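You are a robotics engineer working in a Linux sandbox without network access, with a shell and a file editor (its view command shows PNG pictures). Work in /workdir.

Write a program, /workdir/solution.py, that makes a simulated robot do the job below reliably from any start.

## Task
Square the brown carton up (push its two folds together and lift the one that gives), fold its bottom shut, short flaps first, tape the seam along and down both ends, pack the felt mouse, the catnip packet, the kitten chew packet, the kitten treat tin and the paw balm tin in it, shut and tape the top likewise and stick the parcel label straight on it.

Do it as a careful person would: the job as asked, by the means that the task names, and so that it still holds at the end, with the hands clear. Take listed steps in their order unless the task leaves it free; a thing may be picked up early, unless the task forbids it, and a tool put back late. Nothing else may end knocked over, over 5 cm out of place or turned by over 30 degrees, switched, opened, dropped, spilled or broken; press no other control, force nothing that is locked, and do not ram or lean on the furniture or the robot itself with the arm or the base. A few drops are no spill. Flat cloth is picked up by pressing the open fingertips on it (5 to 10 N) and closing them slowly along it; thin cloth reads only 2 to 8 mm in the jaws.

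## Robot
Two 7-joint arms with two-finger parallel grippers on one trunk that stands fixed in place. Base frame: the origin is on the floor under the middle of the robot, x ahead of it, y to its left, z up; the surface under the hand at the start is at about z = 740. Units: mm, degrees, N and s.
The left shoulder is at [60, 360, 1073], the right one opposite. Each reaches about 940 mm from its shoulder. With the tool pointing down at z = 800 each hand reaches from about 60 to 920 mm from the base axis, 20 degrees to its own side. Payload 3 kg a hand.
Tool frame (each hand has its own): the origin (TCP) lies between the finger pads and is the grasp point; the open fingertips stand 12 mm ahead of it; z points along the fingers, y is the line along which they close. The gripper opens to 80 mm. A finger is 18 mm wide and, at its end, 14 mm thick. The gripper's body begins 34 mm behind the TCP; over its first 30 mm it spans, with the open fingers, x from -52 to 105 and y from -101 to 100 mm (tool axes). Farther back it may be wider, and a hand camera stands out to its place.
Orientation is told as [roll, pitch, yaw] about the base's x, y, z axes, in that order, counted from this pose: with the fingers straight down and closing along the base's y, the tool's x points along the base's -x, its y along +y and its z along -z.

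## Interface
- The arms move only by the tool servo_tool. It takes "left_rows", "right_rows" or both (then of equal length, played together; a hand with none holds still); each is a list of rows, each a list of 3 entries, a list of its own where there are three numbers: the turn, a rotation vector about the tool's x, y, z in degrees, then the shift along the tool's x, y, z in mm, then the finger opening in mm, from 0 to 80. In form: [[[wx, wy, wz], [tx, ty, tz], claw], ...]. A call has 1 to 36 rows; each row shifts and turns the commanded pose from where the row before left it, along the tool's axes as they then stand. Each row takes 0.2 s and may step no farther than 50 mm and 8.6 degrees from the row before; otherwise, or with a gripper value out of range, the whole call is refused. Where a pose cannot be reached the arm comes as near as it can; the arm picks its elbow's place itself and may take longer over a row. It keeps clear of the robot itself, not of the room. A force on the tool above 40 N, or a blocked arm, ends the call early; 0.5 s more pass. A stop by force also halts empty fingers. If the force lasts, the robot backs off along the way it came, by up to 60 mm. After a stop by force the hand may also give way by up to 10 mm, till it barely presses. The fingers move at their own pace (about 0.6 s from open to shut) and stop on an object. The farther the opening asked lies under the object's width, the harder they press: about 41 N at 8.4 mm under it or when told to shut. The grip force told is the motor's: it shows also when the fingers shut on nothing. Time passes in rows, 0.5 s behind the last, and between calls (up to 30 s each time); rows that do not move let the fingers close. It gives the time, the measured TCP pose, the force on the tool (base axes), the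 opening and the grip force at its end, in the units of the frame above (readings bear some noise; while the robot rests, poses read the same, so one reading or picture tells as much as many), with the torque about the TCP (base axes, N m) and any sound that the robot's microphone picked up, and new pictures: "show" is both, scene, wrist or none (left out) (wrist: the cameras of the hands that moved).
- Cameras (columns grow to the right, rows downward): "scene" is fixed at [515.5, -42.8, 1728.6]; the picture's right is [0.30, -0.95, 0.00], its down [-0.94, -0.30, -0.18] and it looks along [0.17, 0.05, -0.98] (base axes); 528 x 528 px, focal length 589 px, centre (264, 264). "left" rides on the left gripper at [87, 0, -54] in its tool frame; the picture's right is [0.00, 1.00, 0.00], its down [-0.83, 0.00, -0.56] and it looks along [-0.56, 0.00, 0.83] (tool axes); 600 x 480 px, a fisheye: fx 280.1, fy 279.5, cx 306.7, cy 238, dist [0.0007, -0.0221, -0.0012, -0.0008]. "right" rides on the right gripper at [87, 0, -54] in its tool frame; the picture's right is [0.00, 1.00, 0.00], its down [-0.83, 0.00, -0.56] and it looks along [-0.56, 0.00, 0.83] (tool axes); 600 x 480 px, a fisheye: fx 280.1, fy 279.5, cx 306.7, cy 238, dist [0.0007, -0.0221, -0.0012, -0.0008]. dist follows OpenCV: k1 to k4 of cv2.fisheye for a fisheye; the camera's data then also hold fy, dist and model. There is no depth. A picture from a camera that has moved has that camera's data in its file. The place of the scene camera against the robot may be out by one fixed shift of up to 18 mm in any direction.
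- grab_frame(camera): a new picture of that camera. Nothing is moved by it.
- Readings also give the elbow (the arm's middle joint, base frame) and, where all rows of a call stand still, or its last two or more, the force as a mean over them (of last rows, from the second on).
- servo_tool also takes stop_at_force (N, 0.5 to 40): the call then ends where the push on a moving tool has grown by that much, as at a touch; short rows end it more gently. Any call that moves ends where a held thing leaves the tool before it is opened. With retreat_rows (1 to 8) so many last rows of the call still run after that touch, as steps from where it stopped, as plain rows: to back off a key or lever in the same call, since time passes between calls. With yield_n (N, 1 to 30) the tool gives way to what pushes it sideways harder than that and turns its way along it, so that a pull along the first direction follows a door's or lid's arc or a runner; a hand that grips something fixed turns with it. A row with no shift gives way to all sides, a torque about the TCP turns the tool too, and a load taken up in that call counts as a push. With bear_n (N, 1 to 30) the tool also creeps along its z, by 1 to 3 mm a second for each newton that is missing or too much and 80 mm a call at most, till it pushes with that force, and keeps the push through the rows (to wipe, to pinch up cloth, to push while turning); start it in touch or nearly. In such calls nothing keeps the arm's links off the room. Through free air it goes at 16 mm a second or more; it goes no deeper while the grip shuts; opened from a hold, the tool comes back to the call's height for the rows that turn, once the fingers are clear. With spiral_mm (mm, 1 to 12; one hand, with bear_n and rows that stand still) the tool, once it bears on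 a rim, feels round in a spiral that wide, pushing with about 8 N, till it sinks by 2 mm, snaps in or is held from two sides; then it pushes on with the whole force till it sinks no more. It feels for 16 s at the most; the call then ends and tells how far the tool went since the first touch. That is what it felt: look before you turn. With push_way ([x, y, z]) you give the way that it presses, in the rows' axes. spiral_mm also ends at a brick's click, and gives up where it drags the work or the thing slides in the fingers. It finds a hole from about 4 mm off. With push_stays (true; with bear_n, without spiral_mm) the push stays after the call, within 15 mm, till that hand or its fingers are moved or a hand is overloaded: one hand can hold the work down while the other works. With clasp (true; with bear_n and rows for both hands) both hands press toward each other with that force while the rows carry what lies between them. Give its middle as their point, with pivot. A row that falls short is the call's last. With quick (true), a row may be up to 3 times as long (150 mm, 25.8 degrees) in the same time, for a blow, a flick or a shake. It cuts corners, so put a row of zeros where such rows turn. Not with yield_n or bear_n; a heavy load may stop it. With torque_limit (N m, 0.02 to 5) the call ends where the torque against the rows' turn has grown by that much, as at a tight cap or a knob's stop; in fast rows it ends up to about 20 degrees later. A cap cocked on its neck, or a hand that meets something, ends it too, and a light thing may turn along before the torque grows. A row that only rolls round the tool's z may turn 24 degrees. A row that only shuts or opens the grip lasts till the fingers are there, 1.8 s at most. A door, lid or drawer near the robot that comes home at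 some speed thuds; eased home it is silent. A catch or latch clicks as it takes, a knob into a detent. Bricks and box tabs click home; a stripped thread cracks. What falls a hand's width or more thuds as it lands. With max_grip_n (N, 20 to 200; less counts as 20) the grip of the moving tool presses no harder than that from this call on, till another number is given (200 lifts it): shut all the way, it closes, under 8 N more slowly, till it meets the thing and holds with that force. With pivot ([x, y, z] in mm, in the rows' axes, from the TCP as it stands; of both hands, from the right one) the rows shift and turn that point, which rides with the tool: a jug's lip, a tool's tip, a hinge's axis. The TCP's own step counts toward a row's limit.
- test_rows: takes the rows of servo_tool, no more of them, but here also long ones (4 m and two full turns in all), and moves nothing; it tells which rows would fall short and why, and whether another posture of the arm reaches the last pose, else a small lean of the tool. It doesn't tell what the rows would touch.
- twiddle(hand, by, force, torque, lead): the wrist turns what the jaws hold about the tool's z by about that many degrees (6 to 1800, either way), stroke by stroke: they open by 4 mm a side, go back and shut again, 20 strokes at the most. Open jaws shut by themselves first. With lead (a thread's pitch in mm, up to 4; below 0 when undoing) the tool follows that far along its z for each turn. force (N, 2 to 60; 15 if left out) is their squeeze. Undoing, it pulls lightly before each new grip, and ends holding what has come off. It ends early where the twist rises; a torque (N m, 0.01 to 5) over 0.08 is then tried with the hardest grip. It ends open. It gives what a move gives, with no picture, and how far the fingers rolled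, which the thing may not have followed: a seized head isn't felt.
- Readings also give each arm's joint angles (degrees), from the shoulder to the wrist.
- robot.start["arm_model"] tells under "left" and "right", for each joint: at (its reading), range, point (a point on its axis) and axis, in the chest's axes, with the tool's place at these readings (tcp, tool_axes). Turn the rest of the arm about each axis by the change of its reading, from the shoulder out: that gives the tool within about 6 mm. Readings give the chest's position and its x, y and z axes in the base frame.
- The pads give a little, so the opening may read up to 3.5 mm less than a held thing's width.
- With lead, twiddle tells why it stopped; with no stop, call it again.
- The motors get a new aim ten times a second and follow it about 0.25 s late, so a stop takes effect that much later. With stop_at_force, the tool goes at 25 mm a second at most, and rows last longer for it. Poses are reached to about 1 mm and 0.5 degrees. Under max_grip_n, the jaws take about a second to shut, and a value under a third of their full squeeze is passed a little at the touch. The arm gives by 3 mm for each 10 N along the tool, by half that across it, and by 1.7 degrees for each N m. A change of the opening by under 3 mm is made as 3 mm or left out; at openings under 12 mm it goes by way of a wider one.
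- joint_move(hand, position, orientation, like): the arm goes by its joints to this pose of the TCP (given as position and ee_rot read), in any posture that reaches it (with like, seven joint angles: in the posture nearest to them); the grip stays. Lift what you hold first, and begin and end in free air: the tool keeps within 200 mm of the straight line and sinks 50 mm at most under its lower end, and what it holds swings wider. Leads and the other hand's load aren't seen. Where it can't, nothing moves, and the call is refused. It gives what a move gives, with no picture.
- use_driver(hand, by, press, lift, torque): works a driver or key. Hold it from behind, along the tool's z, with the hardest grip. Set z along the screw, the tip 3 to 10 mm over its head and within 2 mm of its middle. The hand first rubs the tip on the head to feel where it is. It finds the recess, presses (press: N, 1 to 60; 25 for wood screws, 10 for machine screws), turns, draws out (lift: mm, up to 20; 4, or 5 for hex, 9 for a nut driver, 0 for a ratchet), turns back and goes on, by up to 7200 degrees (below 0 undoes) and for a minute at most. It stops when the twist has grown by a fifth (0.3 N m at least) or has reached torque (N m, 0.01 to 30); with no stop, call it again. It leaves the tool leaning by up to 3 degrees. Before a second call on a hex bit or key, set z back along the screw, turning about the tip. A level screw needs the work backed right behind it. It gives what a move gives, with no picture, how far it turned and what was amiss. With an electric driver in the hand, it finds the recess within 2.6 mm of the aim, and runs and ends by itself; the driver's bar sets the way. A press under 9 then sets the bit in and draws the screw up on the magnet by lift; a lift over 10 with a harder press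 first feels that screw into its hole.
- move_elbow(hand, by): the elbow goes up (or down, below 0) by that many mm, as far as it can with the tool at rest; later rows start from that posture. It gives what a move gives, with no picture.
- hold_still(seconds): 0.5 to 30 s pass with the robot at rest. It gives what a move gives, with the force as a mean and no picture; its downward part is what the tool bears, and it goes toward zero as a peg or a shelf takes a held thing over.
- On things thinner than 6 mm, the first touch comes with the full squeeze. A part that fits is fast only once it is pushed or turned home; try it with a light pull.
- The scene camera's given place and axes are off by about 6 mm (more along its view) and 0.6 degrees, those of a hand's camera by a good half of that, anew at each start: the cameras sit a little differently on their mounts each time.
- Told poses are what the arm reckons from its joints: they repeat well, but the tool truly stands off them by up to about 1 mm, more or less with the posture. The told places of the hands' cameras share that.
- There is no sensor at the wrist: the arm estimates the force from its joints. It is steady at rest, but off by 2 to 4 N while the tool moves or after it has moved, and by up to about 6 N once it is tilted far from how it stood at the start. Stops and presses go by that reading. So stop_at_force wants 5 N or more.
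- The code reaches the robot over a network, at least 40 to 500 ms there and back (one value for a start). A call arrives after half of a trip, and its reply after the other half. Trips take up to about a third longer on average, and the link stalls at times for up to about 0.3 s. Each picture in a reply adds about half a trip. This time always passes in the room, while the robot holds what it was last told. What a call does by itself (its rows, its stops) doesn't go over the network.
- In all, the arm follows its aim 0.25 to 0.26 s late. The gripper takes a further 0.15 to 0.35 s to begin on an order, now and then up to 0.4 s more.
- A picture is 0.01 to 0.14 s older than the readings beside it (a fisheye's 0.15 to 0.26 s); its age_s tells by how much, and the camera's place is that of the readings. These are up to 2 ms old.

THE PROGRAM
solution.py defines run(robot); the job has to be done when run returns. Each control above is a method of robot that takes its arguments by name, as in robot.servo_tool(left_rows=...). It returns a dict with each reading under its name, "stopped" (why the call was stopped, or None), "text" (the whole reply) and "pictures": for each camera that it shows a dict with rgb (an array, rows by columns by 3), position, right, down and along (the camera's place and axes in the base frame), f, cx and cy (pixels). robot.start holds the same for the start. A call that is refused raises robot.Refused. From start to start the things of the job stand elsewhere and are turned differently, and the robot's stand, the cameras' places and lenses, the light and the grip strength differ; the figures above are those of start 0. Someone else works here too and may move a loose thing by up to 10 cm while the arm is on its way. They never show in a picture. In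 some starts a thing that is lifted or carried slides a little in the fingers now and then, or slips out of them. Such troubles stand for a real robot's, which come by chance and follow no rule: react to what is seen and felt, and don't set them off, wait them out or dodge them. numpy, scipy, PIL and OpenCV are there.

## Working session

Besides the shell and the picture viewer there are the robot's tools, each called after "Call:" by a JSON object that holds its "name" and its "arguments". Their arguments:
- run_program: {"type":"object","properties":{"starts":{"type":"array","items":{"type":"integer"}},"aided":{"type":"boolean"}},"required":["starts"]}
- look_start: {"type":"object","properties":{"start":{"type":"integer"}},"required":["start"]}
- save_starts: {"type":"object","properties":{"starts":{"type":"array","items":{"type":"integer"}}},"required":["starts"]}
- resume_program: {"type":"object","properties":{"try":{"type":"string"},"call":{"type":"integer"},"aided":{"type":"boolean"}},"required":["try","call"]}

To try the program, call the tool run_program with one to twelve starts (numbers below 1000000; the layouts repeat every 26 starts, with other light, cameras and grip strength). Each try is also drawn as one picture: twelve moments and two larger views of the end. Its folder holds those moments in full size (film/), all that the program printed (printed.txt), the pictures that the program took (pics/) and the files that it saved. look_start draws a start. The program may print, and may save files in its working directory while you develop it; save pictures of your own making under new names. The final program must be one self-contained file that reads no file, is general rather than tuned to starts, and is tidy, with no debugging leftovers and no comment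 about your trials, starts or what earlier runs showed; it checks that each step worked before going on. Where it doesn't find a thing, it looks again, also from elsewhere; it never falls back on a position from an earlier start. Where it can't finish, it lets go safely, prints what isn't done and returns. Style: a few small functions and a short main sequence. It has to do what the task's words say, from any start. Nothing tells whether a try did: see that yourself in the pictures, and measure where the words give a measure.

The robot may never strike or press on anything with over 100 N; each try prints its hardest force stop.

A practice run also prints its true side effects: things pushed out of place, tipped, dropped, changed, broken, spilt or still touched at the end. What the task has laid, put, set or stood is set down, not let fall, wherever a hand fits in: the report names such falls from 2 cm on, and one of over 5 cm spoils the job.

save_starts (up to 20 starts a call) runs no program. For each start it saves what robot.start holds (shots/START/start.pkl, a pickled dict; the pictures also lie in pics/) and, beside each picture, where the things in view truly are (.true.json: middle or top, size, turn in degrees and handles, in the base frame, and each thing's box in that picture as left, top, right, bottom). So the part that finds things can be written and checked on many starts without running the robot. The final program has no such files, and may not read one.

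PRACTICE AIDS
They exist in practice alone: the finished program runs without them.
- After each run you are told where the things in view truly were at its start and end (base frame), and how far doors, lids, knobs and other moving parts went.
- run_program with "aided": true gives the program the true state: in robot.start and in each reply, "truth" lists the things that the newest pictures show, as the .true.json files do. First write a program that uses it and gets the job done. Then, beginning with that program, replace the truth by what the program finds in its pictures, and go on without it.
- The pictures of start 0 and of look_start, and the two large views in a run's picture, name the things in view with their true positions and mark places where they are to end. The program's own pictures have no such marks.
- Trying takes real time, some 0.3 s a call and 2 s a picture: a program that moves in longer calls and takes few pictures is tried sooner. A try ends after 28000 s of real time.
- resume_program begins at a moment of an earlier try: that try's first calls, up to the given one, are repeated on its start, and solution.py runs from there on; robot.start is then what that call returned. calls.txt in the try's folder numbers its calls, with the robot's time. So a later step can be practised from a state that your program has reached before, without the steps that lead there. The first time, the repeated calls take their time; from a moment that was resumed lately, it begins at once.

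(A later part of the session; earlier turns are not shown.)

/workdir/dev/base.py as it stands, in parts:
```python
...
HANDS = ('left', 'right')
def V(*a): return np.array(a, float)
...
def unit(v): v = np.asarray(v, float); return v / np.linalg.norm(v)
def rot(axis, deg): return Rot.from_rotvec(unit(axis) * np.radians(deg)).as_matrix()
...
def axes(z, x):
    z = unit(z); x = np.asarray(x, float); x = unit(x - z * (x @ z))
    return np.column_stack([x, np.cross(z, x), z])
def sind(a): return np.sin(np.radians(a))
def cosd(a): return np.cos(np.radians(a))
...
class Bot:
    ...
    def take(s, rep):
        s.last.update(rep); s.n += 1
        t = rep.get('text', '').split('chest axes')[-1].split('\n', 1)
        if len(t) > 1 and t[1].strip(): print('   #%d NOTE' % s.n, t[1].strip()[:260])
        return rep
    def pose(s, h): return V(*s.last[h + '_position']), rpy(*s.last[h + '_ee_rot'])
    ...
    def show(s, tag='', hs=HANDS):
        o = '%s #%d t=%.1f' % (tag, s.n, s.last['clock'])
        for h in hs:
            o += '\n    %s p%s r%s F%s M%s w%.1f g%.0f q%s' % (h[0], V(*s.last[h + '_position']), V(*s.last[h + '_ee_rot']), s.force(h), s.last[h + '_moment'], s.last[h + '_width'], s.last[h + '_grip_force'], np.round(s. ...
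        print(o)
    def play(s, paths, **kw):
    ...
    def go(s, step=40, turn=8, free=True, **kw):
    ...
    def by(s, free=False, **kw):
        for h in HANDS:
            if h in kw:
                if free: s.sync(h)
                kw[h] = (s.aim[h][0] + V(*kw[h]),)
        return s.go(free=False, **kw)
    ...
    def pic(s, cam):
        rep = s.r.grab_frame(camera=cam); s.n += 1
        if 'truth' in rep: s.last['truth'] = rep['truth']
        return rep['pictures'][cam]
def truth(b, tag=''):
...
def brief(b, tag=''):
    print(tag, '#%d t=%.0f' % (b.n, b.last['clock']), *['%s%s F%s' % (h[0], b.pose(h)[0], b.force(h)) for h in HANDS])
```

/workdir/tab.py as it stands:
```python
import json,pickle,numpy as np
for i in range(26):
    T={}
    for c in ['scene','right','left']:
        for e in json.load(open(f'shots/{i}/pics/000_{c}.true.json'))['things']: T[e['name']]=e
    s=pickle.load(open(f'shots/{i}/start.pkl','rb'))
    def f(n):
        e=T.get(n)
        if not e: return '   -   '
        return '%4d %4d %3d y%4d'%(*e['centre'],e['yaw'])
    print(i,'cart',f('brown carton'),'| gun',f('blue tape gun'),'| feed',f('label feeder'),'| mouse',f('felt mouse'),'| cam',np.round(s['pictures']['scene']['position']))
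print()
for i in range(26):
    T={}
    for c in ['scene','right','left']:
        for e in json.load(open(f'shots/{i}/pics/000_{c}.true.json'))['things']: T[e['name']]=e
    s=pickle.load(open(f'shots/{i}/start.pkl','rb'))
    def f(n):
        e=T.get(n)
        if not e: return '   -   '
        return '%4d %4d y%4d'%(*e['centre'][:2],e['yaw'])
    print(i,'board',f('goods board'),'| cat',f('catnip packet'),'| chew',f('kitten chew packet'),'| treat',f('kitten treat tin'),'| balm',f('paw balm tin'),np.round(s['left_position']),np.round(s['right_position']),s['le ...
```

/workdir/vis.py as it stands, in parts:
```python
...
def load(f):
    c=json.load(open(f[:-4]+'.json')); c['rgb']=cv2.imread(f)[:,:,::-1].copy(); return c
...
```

```bash
cd /workdir; cat vis.py; cat kin.py; cat m.py; python3 tab.py 2>/dev/null | head -60; ls start0 start0/pics; ls runs
```

```text
import numpy as np, cv2, json
def load(f):
    c=json.load(open(f[:-4]+'.json')); c['rgb']=cv2.imread(f)[:,:,::-1].copy(); return c
def camR(c):
    M=np.array([c['right'],c['down'],c['along']],float); u,_,vt=np.linalg.svd(M); return u@vt
def project(c,P):
    q=(np.asarray(P,float)-np.array(c['position']))@camR(c).T
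    x,y,z=q[...,0],q[...,1],q[...,2]
    if c.get('model')=='fisheye':
        r=np.hypot(x,y)+1e-9; t=np.arctan2(r,z); k=c['dist']
        td=t*(1+k[0]*t**2+k[1]*t**4+k[2]*t**6+k[3]*t**8)
        s=np.where(t<1.5,td/r,1e3)
        return np.stack([c['cx']+c['f']*x*s,c['cy']+c['fy']*y*s],-1)
    z=np.maximum(z,1e-3)
    return np.stack([c['cx']+c['f']*x/z,c['cy']+c.get('fy',c['f'])*y/z],-1)
def ray(c,uv):
    uv=np.asarray(uv,float); x=(uv[...,0]-c['cx'])/c['f']; y=(uv[...,1]-c['cy'])/c.get('fy',c['f'])
    if c.get('model')=='fisheye':
        td=np.hypot(x,y)+1e-9; t=td.copy(); k=c['dist']
        for _ in range(12): t=td/(1+k[0]*t**2+k[1]*t**4+k[2]*t**6+k[3]*t**8)
        d=np.stack([x/td*np.sin(t),y/td*np.sin(t),np.cos(t)],-1)
    else:
        d=np.stack([x,y,np.ones_like(x)],-1); d/=np.linalg.norm(d,axis=-1,keepdims=True)
    return d@camR(c)
def onz(c,uv,z):
    d=ray(c,uv); p=np.array(c['position']); return p+d*((z-p[2])/d[...,2])[...,None]
def tri(obs):
    A=np.zeros((3,3));b=np.zeros(3)
    for c,uv in obs:
        d=ray(c,uv);M=np.eye(3)-np.outer(d,d);A+=M;b+=M@np.array(c['position'])
    P=np.linalg.solve(A,b); return P,[float(np.linalg.norm(project(c,P)-uv)) for c,uv in obs]
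def plane(c,o,eu,ev,w,h,res=1.0):
    """o centre; eu right; ev down"""
    u=(np.arange(int(w/res))+.5)*res-w/2; v=(np.arange(int(h/res))+.5)*res-h/2
    P=np.asarray(o,float)+u[None,:,None]*np.asarray(eu,float)+v[:,None,None]*np.asarray(ev,float)
    uv=project(c,P).astype(np.float32)
    return cv2.remap(c['rgb'],uv[...,0],uv[...,1],cv2.INTER_CUBIC)
def grid(im,w,h,res,step=10,lab=20):
    im=im.copy()
    for a in np.arange(-int(w/2/step)*step,w/2,step):
        x=int((a+w/2)/res); cv2.line(im,(x,0),(x,8),(255,255,255),1)
        if a%lab==0: cv2.putText(im,'%d'%a,(x-10,20),0,.35,(255,255,0),1)
        for b in np.arange(-int(h/2/step)*step,h/2,step):
            y=int((b+h/2)/res); im[max(y-1,0):y+1,max(x-1,0):x+1]=(0,255,255)
    for b in np.arange(-int(h/2/step)*step,h/2,step):
        y=int((b+h/2)/res)
        if b%lab==0: cv2.putText(im,'%d'%b,(0,y+3),0,.35,(255,255,0),1)
    return im
def save(f,ims,cols=1):
    if not isinstance(ims,list): ims=[ims]
    H=max(i.shape[0] for i in ims);W=max(i.shape[1] for i in ims)
    ims=[cv2.copyMakeBorder(np.ascontiguousarray(i),0,H-i.shape[0],0,W-i.shape[1],0) for i in ims]
    while len(ims)%cols: ims.append(np.zeros_like(ims[0]))
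    cv2.imwrite(f,np.vstack([np.hstack(ims[i:i+cols]) for i in range(0,len(ims),cols)])[:,:,::-1])
import numpy as np, pickle
from scipy.spatial.transform import Rotation as Rot
AM=pickle.load(open('/workdir/shots/0/start.pkl','rb'))['arm_model']
CH=np.array([0,0,1073.])
def skew(a): return np.array([[0,-a[2],a[1]],[a[2],0,-a[0]],[-a[1],a[0],0]])
class Arm:
    def __init__(s,h):
        m=AM[h]; s.at=np.array(m['at']); s.rng=np.array(m['range']); s.pt=np.array(m['point'])+CH; s.ax=np.array(m['axis']); s.ax/=np.linalg.norm(s.ax,axis=1)[:,None]
        s.tcp=np.array(m['tcp'])+CH; u,_,vt=np.linalg.svd(np.array(m['tool_axes']).T); s.R=u@vt; s.K=[skew(a) for a in s.ax]; s.K2=[k@k for k in s.K]
    def fk(s,q):
        R=np.eye(3);t=np.zeros(3);P=[];A=[]
        for i,d in enumerate(np.radians(q-s.at)):
            P.append(R@s.pt[i]+t);A.append(R@s.ax[i])
            E=np.eye(3)+np.sin(d)*s.K[i]+(1-np.cos(d))*s.K2[i]
            t=t+R@(s.pt[i]-E@s.pt[i]);R=R@E
        return R@s.tcp+t,R@s.R,np.array(P),np.array(A)
    def ik(s,p,R,q0,it=60,centre=0.0):
        q=np.array(q0,float); mid=s.rng.mean(1); half=(s.rng[:,1]-s.rng[:,0])/2
        for k in range(it):
            a,B,P,A=s.fk(q); e=np.r_[(p-a)/300,Rot.from_matrix(R@B.T).as_rotvec()]
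            if np.linalg.norm(e)<2e-4 and (centre==0 or k>it-10): break
            J=np.vstack([np.cross(A,a-P).T/300,A.T]); Ji=J.T@np.linalg.inv(J@J.T+1e-4*np.eye(6))
            dq=Ji@e
            if centre and k<it-10: dq+=(np.eye(7)-Ji@J)@(-centre*((q-mid)/half)**5)
            dq=np.degrees(dq); dq*=min(1,15/(np.abs(dq).max()+1e-9)); q=np.clip(q+dq,s.rng[:,0],s.rng[:,1])
        a,B,P,A=s.fk(q)
        return q,np.linalg.norm(p-a)+300*Rot.from_matrix(R@B.T).magnitude()
    def margin(s,q): return min((q-s.rng[:,0]).min(),(s.rng[:,1]-q).min())
ARM={h:Arm(h) for h in ('left','right')}
if __name__=='__main__':
    print(ARM['left'].fk(np.array([11.2, 46.9, 11.5, 100.0, -14.8, 34.7, -58.5]))[:2]); print(ARM['right'].fk(np.array([3.2, 38.7, 0.7, 112.5, -1.1, 28.5, -85.3]))[:2])
#!/usr/bin/env python3
# m.py cols scale files...  (file may carry :x0,y0,x1,y1 crop) -> v/a.png
import sys,cv2,numpy as np,os
out='v/a.png'
a=sys.argv[1:]
if a[0].endswith('.png'): out=a.pop(0)
cols=int(a[0]); sc=float(a[1]); ims=[]
for f in a[2:]:
    crop=None
    if ':' in f: f,c=f.split(':'); crop=list(map(int,c.split(',')))
    im=cv2.imread(f)
    if im is None: print('missing',f); continue
    if crop: im=im[crop[1]:crop[3],crop[0]:crop[2]]
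    im=cv2.resize(im,None,fx=sc,fy=sc,interpolation=cv2.INTER_AREA if sc<1 else cv2.INTER_CUBIC)
    cv2.putText(im,os.path.basename(f)[:-4],(4,14),0,0.45,(0,0,0),3);cv2.putText(im,os.path.basename(f)[:-4],(4,14),0,0.45,(0,255,255),1)
    ims.append(im)
H=max(i.shape[0] for i in ims);W=max(i.shape[1] for i in ims)
ims=[cv2.copyMakeBorder(i,0,H-i.shape[0],0,W-i.shape[1],0) for i in ims]
while len(ims)%cols: ims.append(np.zeros_like(ims[0]))
cv2.imwrite(out,np.vstack([np.hstack(ims[i:i+cols]) for i in range(0,len(ims),cols)]))
0 cart  666  -18 742 y -90 | gun  740 -451 779 y  16 | feed  609  297 787 y -90 | mouse  661  173 762 y   0 | cam [ 516.  -43. 1729.]
1 cart  667   25 742 y-110 | gun  687 -361 779 y   4 | feed  609  347 787 y -90 | mouse  661  223 762 y   0 | cam [ 596. 1033. 1574.]
2 cart  713  -43 742 y-108 | gun    -    | feed  613  251 787 y -91 | mouse  664  127 762 y  -1 | cam [ -90. -704. 1471.]
3 cart  673  -16 742 y -83 | gun    -    | feed  609  297 787 y -90 | mouse  661  173 762 y   0 | cam [ 588. -638. 1395.]
4 cart  627  -23 742 y -56 | gun    -    | feed  609  297 787 y -90 | mouse  661  173 762 y   0 | cam [ 167.  589. 1322.]
5 cart  714  -48 742 y -81 | gun    -    | feed    -    | mouse  717  126 762 y   0 | cam [ 354.  904. 1567.]
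6 cart  720    2 742 y-105 | gun  653 -383 779 y   3 | feed  609  297 787 y -90 | mouse  661  173 762 y   0 | cam [ 652.  709. 1437.]
7 cart  706   19 742 y -95 | gun    -    | feed  609  347 787 y -90 | mouse  661  223 762 y   0 | cam [ 394.  986. 1608.]
8 cart  739   27 742 y-111 | gun    -    | feed  659  347 787 y -90 | mouse  711  223 762 y   0 | cam [ 560.  525. 1579.]
9 cart  729   42 742 y-104 | gun    -    | feed  659  347 787 y -90 | mouse  711  223 762 y   0 | cam [ 470.  475. 1594.]
10 cart  628  -12 742 y-102 | gun    -    | feed  609  297 787 y -90 | mouse  661  173 762 y   0 | cam [ 363. -887. 1634.]
11 cart  705  -51 742 y-102 | gun    -    | feed  609  247 787 y -90 | mouse  661  123 762 y   0 | cam [ 756. -626. 1461.]
12 cart  636  -48 742 y-108 | gun    -    | feed  609  247 787 y -90 | mouse  661  123 762 y   0 | cam [ 518. -709. 1348.]
13 cart  694 -104 742 y -99 | gun    -    | feed  615  252 787 y -90 | mouse  667  128 762 y   0 | cam [ 694.  499. 1566.]
14 cart  632  -19 742 y -75 | gun    -    | feed  609  297 787 y -90 | mouse  661  173 762 y   0 | cam [ 494. -666. 1353.]
15 cart  639  -89 742 y -78 | gun    -    | feed  609  247 787 y -90 | mouse  661  123 762 y   0 | cam [ 488.  493. 1556.]
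16 cart    -    | gun    -    | feed    -    | mouse  711  123 762 y   0 | cam [ 554. -742. 1411.]
17 cart  705  -65 742 y-100 | gun    -    | feed  659  247 787 y -90 | mouse  711  123 762 y   0 | cam [ 611.  570. 1477.]
18 cart  647  -37 742 y -98 | gun    -    | feed  609  297 787 y -90 | mouse  661  173 762 y   0 | cam [ 432. -625. 1385.]
19 cart  632  -19 742 y -83 | gun    -    | feed  609  297 787 y -90 | mouse  661  173 762 y   0 | cam [ 259. -585. 1310.]
20 cart  668  -23 742 y -90 | gun    -    | feed  609  297 787 y -90 | mouse  661  173 762 y   0 | cam [ 679.  588. 1504.]
21 cart  655  -10 742 y-113 | gun    -    | feed  615  299 787 y -90 | mouse  667  175 762 y   0 | cam [ 571. -670. 1366.]
22 cart  678  -39 742 y -86 | gun    -    | feed  659  247 787 y -90 | mouse  711  123 762 y   0 | cam [ 428. -721. 1376.]
23 cart  630    5 742 y -78 | gun    -    | feed  609  297 787 y -90 | mouse  661  173 762 y   0 | cam [ 224. -535. 1438.]
24 cart  675   -8 742 y -88 | gun    -    | feed  609  297 787 y -90 | mouse  661  173 762 y   0 | cam [ 393. -655. 1356.]
25 cart  636   -2 742 y-100 | gun    -    | feed  609  297 787 y -90 | mouse  661  173 762 y   0 | cam [ 276.  398. 1609.]

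0 board  700  255 y -90 | cat  836  313 y -88 | chew  752  315 y -93 | treat  836  193 y -90 | balm  756  215 y -90 [ 534.  293. 1017.] [ 644. -230. 1010.] [0.0, 0.0, 0.1] [-0.1, -0.0, 1072.9]
1 board    -    | cat  836  363 y -88 | chew  752  365 y -93 | treat  836  243 y -90 | balm  756  265 y -90 [ 450.  324. 1061.] [ 576. -144. 1071.] [0.0, 0.0, 0.1] [-0.0, 0.1, 1073.0]
2 board    -    | cat  841  265 y -89 | chew  757  268 y -94 | treat  839  145 y -91 | balm  760  168 y -91 [ 568.  319. 1028.] [ 609. -190. 1016.] [0.0, 0.0, 0.0] [-0.1, -0.1, 1073.0]
3 board    -    | cat  836  313 y -88 | chew  752  315 y -93 | treat  836  193 y -90 | balm  756  215 y -90 [ 501.  326. 1081.] [ 478.  -79. 1000.] [0.0, -0.1, 0.0] [0.1, -0.1, 1072.9]
4 board  700  255 y -90 | cat  836  313 y -88 | chew  752  315 y -93 | treat  836  193 y -90 | balm  756  215 y -90 [ 618.  322. 1050.] [ 496. -167. 1059.] [0.0, 0.0, 0.0] [0.0, -0.3, 1073.1]
5 board    -    | cat  892  266 y -88 | chew  808  268 y -93 | treat  892  146 y -90 | balm  812  168 y -90 [ 340.  673. 1001.] [ 614. -149. 1089.] [0.0, 0.0, 0.1] [-0.1, 0.0, 1073.1]
6 board  700  255 y -90 | cat  836  313 y -88 | chew  752  315 y -93 | treat  836  193 y -90 | balm  756  215 y -90 [ 438.  334. 1024.] [ 656. -222. 1085.] [0.0, 0.0, -0.1] [0.0, 0.2, 1073.3]
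7 board    -    | cat  836  363 y -88 | chew  752  365 y -93 | treat  836  243 y -90 | balm  756  265 y -90 [ 442.  354. 1074.] [ 588. -102. 1034.] [0.0, 0.0, 0.0] [0.0, -0.1, 1073.1]
8 board  750  305 y -90 | cat  886  363 y -88 | chew  802  365 y -93 | treat  886  243 y -90 | balm  806  265 y -90 [ 529.  320. 1035.] [ 647. -185. 1083.] [0.0, 0.1, 0.0] [-0.1, 0.1, 1072.9]
9 board    -    | cat  886  363 y -88 | chew  802  365 y -93 | treat  886  243 y -90 | balm  806  265 y -90 [ 487.  352. 1077.] [ 590. -100. 1058.] [0.0, 0.0, 0.0] [0.1, -0.1, 1073.1]
10 board  700  255 y -90 | cat  836  313 y -88 | chew  752  315 y -93 | treat  836  193 y -90 | balm  756  215 y -90 [ 548.  286. 1007.] [ 679. -146. 1035.] [0.0, 0.0, 0.0] [0.0, 0.0, 1073.1]
11 board    -    | cat  836  263 y -88 | chew  752  265 y -93 | treat  836  143 y -90 | balm  756  165 y -90 [ 581.  387. 1054.] [ 550. -184. 1018.] [0.0, 0.0, 0.0] [0.0, -0.1, 1073.0]
12 board    -    | cat  836  263 y -88 | chew  752  265 y -93 | treat  836  143 y -90 | balm  756  165 y -90 [ 609.  264. 1019.] [ 606. -131.  987.] [0.0, 0.1, 0.1] [0.0, -0.1, 1072.8]
13 board  706  210 y -90 | cat  842  268 y -88 | chew  758  270 y -93 | treat  842  148 y -90 | balm  762  170 y -90 [ 571.  307. 1094.] [ 512. -218. 1030.] [0.0, 0.0, 0.0] [-0.1, -0.1, 1072.9]
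14 board  700  255 y -90 | cat  836  313 y -88 | chew  752  315 y -93 | treat  836  193 y -90 | balm  756  215 y -90 [ 560.  367. 1045.] [ 566. -150. 1071.] [0.1, 0.0, -0.1] [-0.1, 0.1, 1072.9]
15 board  700  205 y -90 | cat  836  263 y -88 | chew  752  265 y -93 | treat  836  143 y -90 | balm  756  165 y -90 [ 494.  282. 1027.] [ 609. -282. 1061.] [0.0, 0.0, -0.1] [-0.1, 0.1, 1073.1]
16 board    -    | cat  886  263 y -88 | chew  802  265 y -93 | treat  886  143 y -90 | balm  806  165 y -90 [ 341.  673. 1044.] [ 512. -181. 1037.] [0.0, 0.0, -0.1] [0.1, -0.2, 1073.0]
17 board  750  205 y -90 | cat  886  263 y -88 | chew  802  265 y -93 | treat  886  143 y -90 | balm  806  165 y -90 [ 507.  214. 1074.] [ 478. -198.  998.] [0.1, 0.0, -0.1] [-0.2, 0.0, 1073.1]
18 board    -    | cat  836  313 y -88 | chew  752  315 y -93 | treat  836  193 y -90 | balm  756  215 y -90 [ 519.  331. 1082.] [ 642. -130. 1084.] [0.0, 0.0, 0.0] [-0.1, -0.1, 1072.9]
19 board  700  255 y -90 | cat  836  313 y -88 | chew  752  315 y -93 | treat  836  193 y -90 | balm  756  215 y -90 [ 524.  306. 1028.] [ 479.  -75. 1047.] [0.0, 0.0, -0.4] [-0.1, -0.0, 1072.9]
20 board  700  255 y -90 | cat  836  313 y -88 | chew  752  315 y -93 | treat  836  193 y -90 | balm  756  215 y -90 [ 524.  292. 1057.] [ 518. -132.  993.] [0.0, 0.1, 0.0] [-0.1, 0.1, 1073.0]
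21 board  706  257 y -90 | cat  842  315 y -88 | chew  758  317 y -93 | treat  842  195 y -90 | balm  762  217 y -90 [580. 331. 994.] [ 661. -215. 1018.] [0.0, 0.0, 0.0] [0.1, -0.2, 1073.0]
22 board    -    | cat  886  263 y -88 | chew  802  265 y -93 | treat  886  143 y -90 | balm  806  165 y -90 [ 510.  266. 1068.] [ 556. -224. 1087.] [0.0, -0.1, 0.0] [0.1, 0.1, 1072.8]
23 board  700  255 y -90 | cat  836  313 y -88 | chew  752  315 y -93 | treat  836  193 y -90 | balm  756  215 y -90 [502. 394. 987.] [ 614. -183. 1078.] [0.0, 0.0, 0.0] [0.0, 0.3, 1072.8]
24 board    -    | cat  836  313 y -88 | chew  752  315 y -93 | treat  836  193 y -90 | balm  756  215 y -90 [ 458.  312. 1065.] [ 545. -143. 1019.] [-0.1, 0.1, 0.1] [-0.0, 0.0, 1073.1]
25 board    -    | cat  836  313 y -88 | chew  752  315 y -93 | treat  836  193 y -90 | balm  756  215 y -90 [ 413.  308. 1038.] [ 559. -150. 1046.] [0.0, -0.1, -0.1] [0.0, -0.1, 1073.0]
start0:
pics

start0/pics:
000_left.json
000_left.png
000_right.json
000_right.png
000_scene.json
000_scene.png
003_start0
004_start0
006_start104
007_start104
008_start104
009_start104
```

View /workdir/start0/pics/000_scene.png

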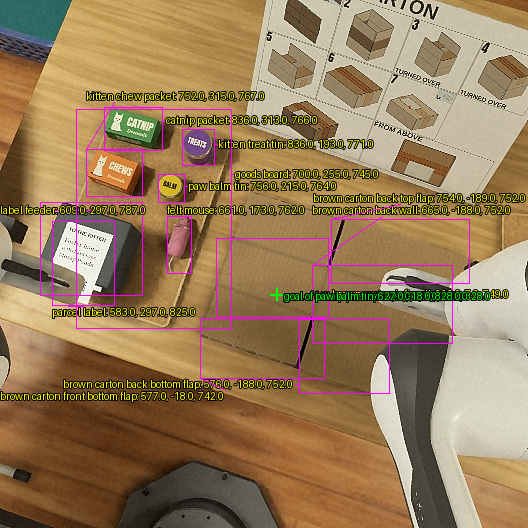

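```bash
cd /workdir; ls runs/009_start104 runs/009_start104/pics runs/009_start104/film; cat runs/009_start104/printed.txt; cat runs/008_start104/printed.txt; cat shots/104/pics/000_scene.true.json | python3 -c "
import json,sys
d=json.load(sys.stdin)
for e in (d if isinstance(d,list) else d.get('things',d)): print(e)
"
```

```text
runs/009_start104:
calls.txt
film
film.png
pics
printed.txt
solution.py

runs/009_start104/film:
00_0s.png
01_7s.png
02_7s.png
03_12s.png
04_19s.png
05_25s.png
06_25s.png
07_34s.png
08_42s.png
09_49s.png
10_49s.png
11_50s.png

runs/009_start104/pics:
000_left.json
000_left.png
000_right.json
000_right.png
000_scene.json
000_scene.png
011_right.json
011_right.png
012_left.json
012_left.png
012_right.json
012_right.png
013_left.json
013_left.png
013_right.json
013_right.png
015_left.json
015_left.png
015_right.json
015_right.png
016_left.json
016_left.png
016_right.json
016_right.png
018_left.json
018_left.png
018_right.json
018_right.png
019_left.json
019_left.png
019_right.json
019_right.png
021_left.json
021_left.png
021_right.json
021_right.png
022_left.json
022_left.png
022_right.json
022_right.png
 #4 t=9 l[665.8  97.2 752.6] F[-1.4  4.5  1.6] r[ 665.  -310.4  752.6] F[-1.4 -2.3  1.4]
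F29 dz0 #5 t=12 l[668.1 108.  752.6] F[-0.1 23.4  3.3] r[ 665.5 -298.7  752.5] F[ -1.8 -26.7   0.9]
F29 dz12 #6 t=16 l[668.4 109.3 752.7] F[-0.1 25.3  4. ] r[ 665.5 -296.8  764.9] F[ -1.1 -28.8   3.2]
F20 dz18 #7 t=19 l[667.6 105.4 752.8] F[ 0.1 19.4  3.3] r[ 665.4 -297.9  783. ] F[ -2.4 -19.1   2.4]
 TRUE BBF:0 BW:167 C[668, -13, 742] y-90 t0 LBF:0 LTF:0 LW:13 RBF:-0 RTF:-0 RW:13
open #9 t=22 l[667.9 105.9 752.8] F[-0.6 18.   3. ] r[ 665.8 -288.2  813.6] F[ -2.4 -18.1   7.1]
 TRUE BBF:0 BW:156 C[668, -13, 742] y-90 t0 LBF:0 LTF:0 LW:24 RBF:-0 RTF:-0 RW:24
rock #10 t=25 l[667.4 100.9 796.1] F[ 0.6 16.3 -0.7] r[ 665.7 -296.3  789.9] F[  0.6 -20.7   4.5]
 TRUE BBF:0 BW:153 C[668, -15, 764] y-90 t12 LBF:0 LTF:0 LW:27 RBF:-0 RTF:-0 RW:27
rock2 #11 t=29 l[660.4 107.4 876.7] F[-2.7 17.9  7.3] r[ 658.2 -263.7  752.4] F[ -0.8 -22.4   2.2]
 TRUE BBF:0 BW:142 C[661, 8, 804] y-90 t35 LBF:0 LTF:0 LW:38 RBF:-0 RTF:-0 RW:38
   #12 NOTE stops so far: 1, the hardest at 40 N
stopped in row 14 (left hand): the force on the tool passed its limit at 40 N (the readings are from after the stop); the commanded pose is now the measured one
55 #12 t=34 l[642.1 141.6 926.5] F[-0.4  2.6 -1.6] r[ 642.6 -178.1  753.1] F[-0.5 -2.2  1.4]
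 TRUE BBF:0 BW:126 C[643, 69, 834] y-90 t55 LBF:0 LTF:0 LW:54 RBF:0 RTF:0 RW:54
   #13 NOTE stops so far: 1, the hardest at 40 N
85 #13 t=38 l[640.8  34.  966.9] F[-0.4  3.2  1.1] r[ 640.5 -176.4  775.9] F[-0.3  0.6  0.7]
 TRUE BBF:0 BTF:0 BW:90 C[642, 24, 855] y93 t90 FBF:0 LBF:0 LTF:0 LW:90 RW:90
   #14 NOTE stops so far: 1, the hardest at 40 N
top #14 t=42 l[640.7 -68.5 953.6] F[0.1 0.6 0.2] r[ 640.2 -203.6  803. ] F[ 0.6 -0.6  1. ]
 TRUE BBF:0 BTF:0 BW:55 C[641, -27, 843] y90 t116 FBF:0 LBF:0 LTF:0 LW:125 RW:125
   #15 NOTE stops so far: 1, the hardest at 40 N
back #15 t=45 l[640.3  -2.1 973.4] F[-0.3 -1.6 -1.7] r[ 640.5 -189.   787.8] F[0.6 0.9 3.3]
 TRUE BBF:0 BTF:0 BW:80 C[641, 9, 852] y90 t100 FBF:0 LBF:0 LTF:0 LW:100 RW:100
   #16 NOTE stops so far: 1, the hardest at 40 N
 #16 t=49 l[ 639.8   88.7 1003.1] F[-1.9 -2.5 -1.1] r[ 639.9 -203.4  796.9] F[-0.8  0.   2.2]
 TRUE BBF:0 BTF:0 BW:137 C[642, 107, 817] y-90 t43 LBF:0 LTF:0 LW:43 RBF:0 RW:43
 #3 t=7 l[665.  101.3 753.2] F[-0.5  1.5  1. ] r[ 665.5 -306.6  753.3] F[-1.4  0.8 -0.8]
F29 dz0 #4 t=10 l[667.  114.9 752.7] F[-1.4 22.5  2.6] r[ 665.7 -292.1  753.3] F[ -0.5 -27.9   2.9]
 TRUE BW:178 C[666, -4, 742] y-90 t0 LBF:0 LTF:0 LW:2 RBF:-0 RTF:-0 RW:2
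F29 dz12 #5 t=14 l[667.3 115.8 752.7] F[-1.2 25.1  2.8] r[ 666.3 -290.1  765.5] F[ -1.8 -29.3   3.3]
 TRUE BW:174 C[666, -2, 742] y-90 t0 LBF:0 LTF:0 LW:6 RBF:-0 RTF:-0 RW:6
F15 dz15 #6 t=17 l[666.2 110.  752.7] F[ 0.2 16.6  1.9] r[ 665.1 -294.5  780. ] F[ -0.1 -12.7   2.4]
 TRUE BBF:0 BW:169 C[666, -9, 742] y-90 t0 LBF:0 LTF:0 LW:11 RBF:-0 RTF:-0 RW:11
F6 dz15 #7 t=20 l[665.3 105.1 753.1] F[-1.6  6.8 -0.5] r[ 665.8 -297.9  794.9] F[-1.1 -7.   1.4]
 TRUE BBF:0 BW:168 C[666, -14, 745] y-90 t2 LBF:0 LTF:0 LW:12 RBF:-0 RTF:-0 RW:12
arc #8 t=25 l[666.1 104.6 754.8] F[-1.3  5.8  1.8] r[ 664.7 -240.6  884.8] F[-0.6 -7.4  2.5]
 TRUE BBF:0 BW:127 C[666, -18, 742] y-90 t0 LBF:0 LTF:0 LW:53 RBF:-0 RTF:-0 RW:53
back #9 t=27 l[665.1 102.1 753.2] F[0.9 1.2 1.7] r[ 664.6 -252.2  884.3] F[-0.7 -0.6  2.5]
 TRUE BW:134 C[665, -19, 746] y-90 t2 FBF:0 LBF:0 LTF:0 LW:46 RBF:-0 RTF:-0 RW:46
again #10 t=30 l[664.8 103.8 754.3] F[-1.8  7.6  3. ] r[ 664.7 -240.7  885.6] F[-1.4 -9.5  4.2]
 TRUE BBF:0 BW:126 C[665, -19, 742] y-90 t0 LBF:0 LTF:0 LW:54 RBF:-0 RTF:-0 RW:54
slid #11 t=33 l[666.1  13.5 756.5] F[-0.7  8.4  4.9] r[ 664.7 -329.7  884.8] F[ 0.8 -5.7  0.6]
 TRUE BBF:0 BW:126 C[666, -108, 742] y-90 t0 LBF:0 LTF:0 LW:54 RBF:-0 RTF:-0 RW:54
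arc 74 #12 t=36 l[664.7  18.1 760.4] F[ 0.1  7.1 -2.6] r[ 665.3 -277.4  913.3] F[-0.4 -5.1  6.5]
 TRUE BBF:0 BW:104 C[666, -112, 743] y-90 t1 LBF:0 LTF:0 LW:76 RBF:-0 RTF:-0 RW:76
arc 90 #13 t=39 l[665.4  22.  774.6] F[-0.1  3.7 -4. ] r[ 664.7 -229.4  917.2] F[-0.1 -5.7  2.5]
 TRUE BBF:0 BW:91 C[666, -123, 766] y-90 t8 LBF:0 LTF:0 LW:89 RBF:-0 RTF:-0 RW:89
arc 104 #14 t=42 l[665.1  30.8 781.6] F[ 0.  -0.1 -2.3] r[ 665.  -187.6  911.2] F[-0.1 -3.3  3.5]
 TRUE BBF:0 BW:62 C[665, -126, 754] y-90 t7 LBF:0 LTF:0 LW:118 RBF:0 RTF:0 RW:118
back #15 t=46 l[665.1  51.1 782.2] F[-1.7 -3.4  2.4] r[ 665.2 -246.7  911.7] F[0.5 0.7 1. ]
 TRUE BBF:0 BTF:0 BW:97 C[665, -104, 742] y-90 t0 FBF:1 LBF:0 LTF:0 LW:83 RBF:0 RTF:0 RW:83
 TRUE BBF:0 BTF:0 BW:97 C[665, -104, 742] y-90 t0 FBF:1 LBF:0 LTF:0 LW:83 RBF:0 RTF:0 RW:83
{'name': 'brown carton', 'centre': [666.0, -18.0, 742.0], 'size': [220.0, 91.0, 4.0], 'yaw': -90.0, 'tilt': 0, 'foot_top_z': [740.0, 743.0], 'box': [212, 274, 323, 347]}
{'name': 'felt mouse', 'centre': [661.0, 173.0, 762.0], 'size': [85.0, 28.0, 25.0], 'yaw': 0.0, 'tilt': 0, 'foot_top_z': [749.0, 774.0], 'box': [172, 336, 217, 380]}
{'name': 'brown carton inside', 'top': [627.0, -18.0, 828.0], 'size': [208.0, 158.0], 'yaw': -90.0}
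{'name': 'catnip packet', 'centre': [836.0, 313.0, 766.0], 'size': [84.0, 44.0, 32.0], 'yaw': -88.0, 'tilt': 0, 'foot_top_z': [750.0, 782.0], 'box': [25, 318, 89, 377]}
{'name': 'kitten chew packet', 'centre': [752.0, 315.0, 767.0], 'size': [74.0, 50.0, 34.0], 'yaw': -93.0, 'tilt': 0, 'foot_top_z': [750.0, 784.0], 'box': [59, 357, 121, 415]}
{'name': 'kitten treat tin', 'centre': [836.0, 193.0, 771.0], 'size': [50.0, 50.0, 42.0], 'yaw': -90.0, 'tilt': 0, 'foot_top_z': [750.0, 792.0], 'box': [95, 277, 131, 312]}
{'name': 'paw balm tin', 'centre': [756.0, 215.0, 764.0], 'size': [42.0, 42.0, 28.0], 'yaw': -90.0, 'tilt': 0, 'foot_top_z': [750.0, 778.0], 'box': [122, 325, 151, 353]}
{'name': 'parcel label', 'centre': [583.0, 297.0, 825.0], 'size': [76.0, 114.0, 0.0], 'yaw': -90.0, 'tilt': 0, 'foot_top_z': [824.0, 826.0], 'box': [120, 408, 214, 489]}
{'name': 'label feeder', 'centre': [609.0, 297.0, 787.0], 'size': [120.0, 118.0, 75.0], 'yaw': -90.0, 'tilt': 0, 'foot_top_z': [750.0, 825.0], 'box': [97, 385, 212, 501]}
{'name': 'goods board', 'centre': [700.0, 255.0, 745.0], 'size': [220.0, 340.0, 10.0], 'yaw': -90.0, 'tilt': 0, 'foot_top_z': [740.0, 750.0], 'box': [25, 268, 266, 466]}
{'name': 'brown carton back bottom flap', 'centre': [576.0, -188.0, 752.0], 'handles': [[541.0, -223.0, 752.0]], 'moves': 'turns', 'axis': [-0.01, -1.0, 0.0], 'pivot': [620.0, -188.0, 752.0], 'now': 0.0, 'shut_open': [90.0, 0.0], 'box': [324, 191, 438, 308]}
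{'name': 'brown carton front bottom flap', 'centre': [577.0, -18.0, 742.0], 'handles': [[543.0, 18.0, 742.0]], 'moves': 'turns', 'axis': [0.01, 1.0, 0.0], 'pivot': [621.0, -18.0, 742.0], 'now': 0.0, 'shut_open': [90.0, 0.0], 'box': [283, 274, 368, 382]}
{'name': 'brown carton left bottom flap', 'centre': [581.0, 7.0, 749.0], 'handles': [[546.0, -20.0, 750.0]], 'moves': 'turns', 'axis': [-0.01, -1.0, 0.03], 'pivot': [625.0, 7.0, 749.0], 'now': 0.0, 'shut_open': [90.0, 0.0], 'box': [251, 274, 358, 380]}
{'name': 'brown carton back wall', 'centre': [665.0, -188.0, 752.0], 'moves': 'turns', 'axis': [-1.0, 0.01, 0.0], 'pivot': [665.0, -298.0, 750.0], 'now': 178.0, 'shut_open': [90.0, 0.0], 'box': [283, 157, 408, 274]}
{'name': 'brown carton left wall', 'centre': [666.0, 7.0, 749.0], 'moves': 'turns', 'axis': [-1.0, 0.01, 0.0], 'pivot': [666.0, -78.0, 750.0], 'now': 2.0, 'shut_open': [90.0, 0.0], 'box': [213, 240, 321, 344]}
{'name': 'tea towel', 'centre': [450.0, 702.0, 882.0], 'corners': [[616.0, 584.0, 880.0], [614.0, 812.0, 881.0], [283.0, 815.0, 880.0], [288.0, 584.0, 880.0]], 'top_z': 896.0, 'own_corners': [[283.0, 815.0, 880.0], [285.0, 811.0, 882.0], [292.0, 812.0, 883.0], [296.0, 812.0, 886.0]], 'lies_open': 0.27}
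```

```bash
cd /workdir; cat > dev/sq.py <<'EOF'
T = 740.0
CARD = 3.6
def tool(side, e, tilt=0):  # side +1 left; camera outside
    return axes(-Z * cosd(tilt) - side * e * sind(tilt), side * e)
def at(p, R, up=0):   # finger's inner side face, `up` above its tip, lies at p
    return (p - R @ V(-9, 0, 12 - up), R)
def square(b, A, C, goal, top=122):
    """A, C: xy of folds. goal: xy of the squared tube's centre"""
    e = unit(np.r_[A - C, 0]); 
    A3, C3 = np.r_[A, T], np.r_[C, T]
    RL, RR = tool(1, e), tool(-1, e)
    for z, gap, st in ((150, 10, 40), (14, 10, 40), (1.2, 10, 3)):
        b.go(left=at(A3 + e * gap + Z * z, RL, 0) + (50,), right=at(C3 - e * gap + Z * z, RR, 0) + (50,), step=st)
    b.by(left=-e * 16, right=e * 8, step=3); brief(b)
    def push(F, dz, n):
        p, R = b.aim['right']
        b.play({'right': [(p + Z * dz * (k + 1) / n, R) for k in range(n)]}, bear_n=F, push_way=[-1, 0, 0]); brief(b, 'F%d dz%d' % (F, dz))
    push(29, 0, 10)
    push(29, 12, 15)
    push(20, 18, 10)
    a = b.pose('left')[0] - e * 9; a[2] = T
    B0 = a - e * 220
    B1 = np.r_[goal, T] + Y * 85
    yaw0 = np.degrees(np.arctan2(-e[0], e[1]))
    def state(al, be, B, e, sq):
        f = e * cosd(al) + Z * sind(al); nf = e * sind(al) - Z * cosd(al)
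        B = B + Z * CARD
        c = B + 170 * (-e * cosd(be) + Z * sind(be))
        tl = np.interp(al, [8, 45], [0, 35]); tr = np.interp(al, [40, 90, 125], [0, 35, 62])
        hl = np.interp(al, [55, 60, 125], [220, 205, 205]); up = np.interp(al, [0, 12, 30, 55, 60], [2.4, 4, 13, 15, 0])
        hr = np.interp(al, [55, 90, 125], [0, 50, 125])
        return (at(B + f * hl + nf * CARD - e * sq, tool(1, e, tl), up),
                at(c + f * hr - nf * CARD + e * sq + Z * np.interp(al, [40, 60, 90], [0, 4, 0]), tool(-1, e, tr), np.interp(be, [0, 10], [5, 10]) if hr == 0 and al < 40 else np.interp(al, [40, 55], [5, 0])))
    def run_(keys, tag):
        L, R = [], []
        for k0, k1, n in keys:
            for i in range(1, n + 1):
                al, be, f, sq = np.array(k0) + (np.array(k1) - k0) * i / n
                l, r = state(al, be, B0 + (B1 - B0) * f, rot(Z, yaw0 * (1 - f)) @ Y, sq); L.append(l); R.append(r)
        b.play({'left': L, 'right': R}, show='scene'); brief(b, tag); truth(b)
    run_([((0, 12, 0, 7), (0, 22, 0, 5), 8)], 'open')
    run_([((0, 22, 0, 5), (12, 14, 0, 4), 8)], 'rock')
    run_([((12, 14, 0, 4), (32, 0, 0, 2), 10)], 'rock2')
    run_([((32, 0, 0, 2), (55, 0, 0.3, 0), 10)], '55')
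    run_([((55, 0, 0.3, 0), (90, 0, 1, 0), 14)], '90')
    run_([((90, 0, 1, 0), (top, 0, 1, 0), 12)], 'top')
    run_([((top, 0, 1, 0), (90, 0, 1, -2), 10)], 'back')
def clasp_poses(c, pitch, half, tilt=38, e=Y, off=V(0, 0, 0)):
    return {h: at(c + s * (e * half + off), rot(e, pitch) @ tool(s, e, tilt)) for h, s in (('left', 1), ('right', -1))}
def stand(b, goal):
    c = np.r_[goal, T + 113.6]; half = 88.6
    P = clasp_poses(c + Z * 15, -50, half + 3)
    b.go(**P, free=False, step=15, turn=5, show='scene'); b.show('cage'); truth(b)
    P = clasp_poses(c + Z * 15, -50, half - 5)
    b.go(**P, free=False, step=2, show='scene'); brief(b, 'clasp'); truth(b)
    path = {h: [] for h in HANDS}
    for k in range(1, 25):
        a = 90 * k / 24
        z = 133.5 * sind(a) + 113.6 * cosd(a) + 8 * min(1, k / 2)
        P = clasp_poses(np.r_[goal, T + z] + rot(Y, a) @ (Z * 15), -50 + a, half - 5)
        for h in HANDS: path[h].append(P[h])
    b.play(path, show='scene'); b.show('turned'); truth(b)
    b.by(left=-Z * 8, right=-Z * 8, step=2, show='scene'); brief(b, 'down'); truth(b)
    b.by(left=Y * 20, right=-Y * 20, step=4, show='scene'); brief(b, 'free'); truth(b)
    b.take(b.r.hold_still(seconds=3)); b.pic('scene'); truth(b)
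EOF
cat > dev/e1.py <<'EOF'
def run(robot):
    b = Bot(robot)
    square(b, V(666, 92), V(665, -298), V(650, -70))
    stand(b, V(650, -70))
EOF
cat dev/base.py dev/sq.py dev/e1.py > solution.py
```

```text
(no output)
```

Call:
{"name": "run_program", "arguments": {"starts": [104], "aided": true}}

```text
start 104: the program ran to its end; ended at 63 s after 21 calls; force stops 0; side effects: none; picture: runs/010_start104/film.png
truly, at the start (base frame, mm): brown carton middle [666.0, -18.0, 742.0], turned -90.0 degrees; felt mouse middle [661.0, 173.0, 762.0], turned 0.0 degrees; brown carton inside top [627.0, -18.0, 828.0], turned -90.0 degrees; catnip packet middle [836.0, 313.0, 766.0], turned -88.0 degrees; kitten chew packet middle [752.0, 315.0, 767.0], turned -93.0 degrees; kitten treat tin middle [836.0, 193.0, 771.0], turned -90.0 degrees; paw balm tin middle [756.0, 215.0, 764.0], turned -90.0 degrees; parcel label middle [583.0, 297.0, 825.0], turned -90.0 degrees; label feeder middle [609.0, 297.0, 787.0], turned -90.0 degrees; goods board middle [700.0, 255.0, 745.0], turned -90.0 degrees; brown carton back bottom flap middle [576.0, -188.0, 752.0], turned to 0.0 degrees (shut 90.0, open 0.0); brown carton front bottom flap middle [577.0, -18.0, 742.0], turned to 0.0 degrees (shut 90.0, open 0.0); brown carton left bottom flap middle [581.0, 7.0, 749.0], turned to 0.0 degrees (shut 90.0, open 0.0); brown carton back wall middle [665.0, -188.0, 752.0], turned to 178.0 degrees (shut 90.0, open 0.0); brown carton left wall middle [666.0, 7.0, 749.0], turned to 2.0 degrees (shut 90.0, open 0.0); tea towel middle [450.0, 702.0, 882.0], its own corners [[283.0, 815.0, 880.0], [285.0, 811.0, 882.0], [292.0, 812.0, 883.0], [296.0, 812.0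, 886.0]], 27% lying open
truly, at the end (base frame, mm): brown carton middle [677.0, -60.0, 742.0], turned -92.0 degrees; felt mouse middle [661.0, 173.0, 762.0], turned 0.0 degrees; brown carton inside top [638.0, -59.0, 828.0], turned -92.0 degrees; catnip packet middle [836.0, 313.0, 766.0], turned -88.0 degrees; kitten chew packet middle [752.0, 315.0, 767.0], turned -93.0 degrees; kitten treat tin middle [836.0, 193.0, 771.0], turned -90.0 degrees; paw balm tin middle [756.0, 215.0, 764.0], turned -90.0 degrees; parcel label middle [583.0, 297.0, 825.0], turned -90.0 degrees; brown carton back wall middle [671.0, -225.0, 786.0], turned to 166.1 degrees (shut 90.0, open 0.0); brown carton back bottom flap middle [582.0, -222.0, 786.0], turned to 0.2 degrees (shut 90.0, open 0.0); brown carton left wall middle [678.0, -33.0, 766.0], turned to 13.9 degrees (shut 90.0, open 0.0); brown carton back top flap middle [759.0, -229.0, 786.0], turned to 0.2 degrees (shut 90.0, open 0.0); brown carton left bottom flap middle [593.0, -29.0, 765.0], turned to 0.7 degrees (shut 90.0, open 0.0); brown carton left top flap middle [763.0, -36.0, 766.0], turned to 0.5 degrees (shut 90.0, open 0.0); brown carton front bottom flap middle [588.0, -57.0, 742.0], turned to 0.1 degrees (shut 90.0, open 0.0); brown carton front top flap middle [766.0, -64.0, 742.0], turned to 0.2 degrees (shut 90.0, open 0.0)
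truly, parts that move: brown carton back bottom flap turns from 90 (shut) to 0 (open) degrees: 0 at the start, 0 to 0.2 on the way, 0.2 at the end; brown carton front bottom flap turns from 90 (shut) to 0 (open) degrees: 0 at the start, 0 to 0.2 on the way, 0.1 at the end; brown carton left bottom flap turns from 90 (shut) to 0 (open) degrees: 0 at the start, 0 to 0.7 on the way, 0.7 at the end; brown carton back wall turns from 90 (shut) to 0 (open) degrees: 178 at the start, 109.9 to 178 on the way, 166.1 at the end; brown carton left wall turns from 90 (shut) to 0 (open) degrees: 2 at the start, 2 to 70.1 on the way, 13.9 at the end; brown carton left top flap turns from 90 (shut) to 0 (open) degrees: 0 at the start, 0 to 0.5 on the way, 0.5 at the end; brown carton back top flap turns from 90 (shut) to 0 (open) degrees: 0 at the start, 0 to 0.2 on the way, 0.2 at the end; brown carton front top flap turns from 90 (shut) to 0 (open) degrees: 0 at the start, -0.1 to 0.2 on the way, 0.2 at the end
BF:0 BW:156 C[670, -10, 742] y-90 t0 FBF:0 FTF:0 LBF:0 LTF:0 LW:24
rock #9 t=24 l[670.  106.4 792.3] F[-1.2 14.4 -2.2] r[ 667.8 -292.2  790.5] F[ -0.2 -15.4   4.6]
 TRUE BBF:0 BTF:0 BW:154 C[670, -11, 762] y-90 t11 FBF:0 FTF:0 LBF:0 LTF:0 LW:26
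rock2 #10 t=27 l[668.7  71.7 852.3] F[-0.8  3.4 -1.8] r[ 667.3 -292.9  752.5] F[ 0.4 -2.8  1.1]
 TRUE BW:142 C[670, -22, 808] y-90 t36 FBF:0 FTF:-0 LBF:0 LTF:0 LW:38 RBF:0 RTF:-0
55 #11 t=30 l[662.3  53.8 913.8] F[-0.1  1.4 -0.7] r[ 662.3 -256.1  758.6] F[-0.8 -2.2  0.2]
 TRUE BBF:0 BW:138 C[662, -5, 862] y-89 t52 FBF:0 FTF:-0 LBF:0 LTF:0 LW:42 RBF:0
90 #12 t=34 l[650.9  34.6 953.4] F[-0.8  2.8  0.4] r[ 649.6 -164.5  798.9] F[ 0.8 -4.5  0.6]
 TRUE BBF:0 BTF:0 BW:110 C[658, 18, 907] y-90 t89 FBF:0 FTF:0 LBF:0 LW:70 RBF:-0
top #13 t=38 l[650.1 -76.1 923. ] F[ 0.7  0.4 -1.3] r[ 649.7 -226.2  840.4] F[1.2 0.6 1.9]
 TRUE BBF:0 BTF:0 BW:137 C[656, -99, 987] y90 t96 FBF:0 FTF:0 LBF:0 LTF:0 LW:43
back #14 t=41 l[650.   34.5 953.2] F[ 0.  -2.1 -0.8] r[ 649.5 -165.7  797.9] F[-1.4  0.5  1.2]
 TRUE BBF:0 BTF:0 BW:151 C[655, -3, 962] y-90 t72 FBF:0 FTF:0 LBF:0 LW:29 RBF:-0
cage #15 t=46.1
    l p[646.5  36.8 870.9] r[  56.5  -23.5 -121. ] F[ 0.6 -0.9 -0.8] M[-0.04, 0.09, 0.21] w49.9 g0 q[ -44.   83.   70.  110. -148.   20.    4.]
    r p[ 645.9 -167.2  872.1] r[-57.2 -23.4 121.3] F[1.4 1.8 0.2] M[-0.34, 0.05, -0.09] w49.9 g0 q[ -52.   70.   68.  135.   10.  -29. -146.]
 TRUE BBF:0 BTF:0 BW:147 C[621, 6, 913] y-81 t60 FBF:0 FTF:0 LBF:0 LTF:0 LW:33
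clasp #16 t=48 l[646.3  28.5 870.9] F[ 0.7  2.3 -0.3] r[ 645.3 -158.6  871.4] F[-0.4  1.3  1.9]
 TRUE BBF:0 BTF:0 BW:152 C[631, 8, 924] y-84 t59 FBF:0 FTF:0 LBF:0 LTF:0 LW:28
   #17 NOTE heard: thud
turned #17 t=54.0
    l p[666.8  28.3 883.7] r[-47.5 -28.  -63. ] F[-1.2 -0.7  0.4] M[0.17, 0.01, -0.09] w49.9 g0 q[-25.  85.  76.  73. -26.  78. -42.]
    r p[ 665.9 -158.5  885.6] r[ 46.8 -28.7  63.7] F[ 0.2 -0.2  1.7] M[-0.21, -0.24, -0.13] w49.9 g0 q[-20.  53.  36.  82.  17.  81. -73.]
 TRUE BBF:0 BTF:0 BW:166 C[677, -60, 742] y-92 t0 FBF:0 FTF:0 LBF:1 LTF:0 LW:14
down #18 t=56 l[667.   28.5 875.8] F[-2.  -1.7 -0.3] r[ 665.7 -159.   876.4] F[ 0.3 -0.8  2.5]
 TRUE BBF:0 BTF:0 BW:166 C[677, -60, 742] y-92 t0 FBF:0 FTF:0 LBF:1 LTF:0 LW:14
free #19 t=58 l[667.6  48.9 876.2] F[-0.5 -2.3 -1.1] r[ 666.4 -179.3  875.9] F[-2.2 -0.6  2.7]
 TRUE BBF:0 BTF:0 BW:166 C[677, -60, 742] y-92 t0 FBF:0 FTF:0 LBF:1 LTF:0 LW:14
 TRUE BBF:0 BTF:0 BW:166 C[677, -60, 742] y-92 t0 FBF:0 FTF:0 LBF:1 LTF:0 LW:14
```

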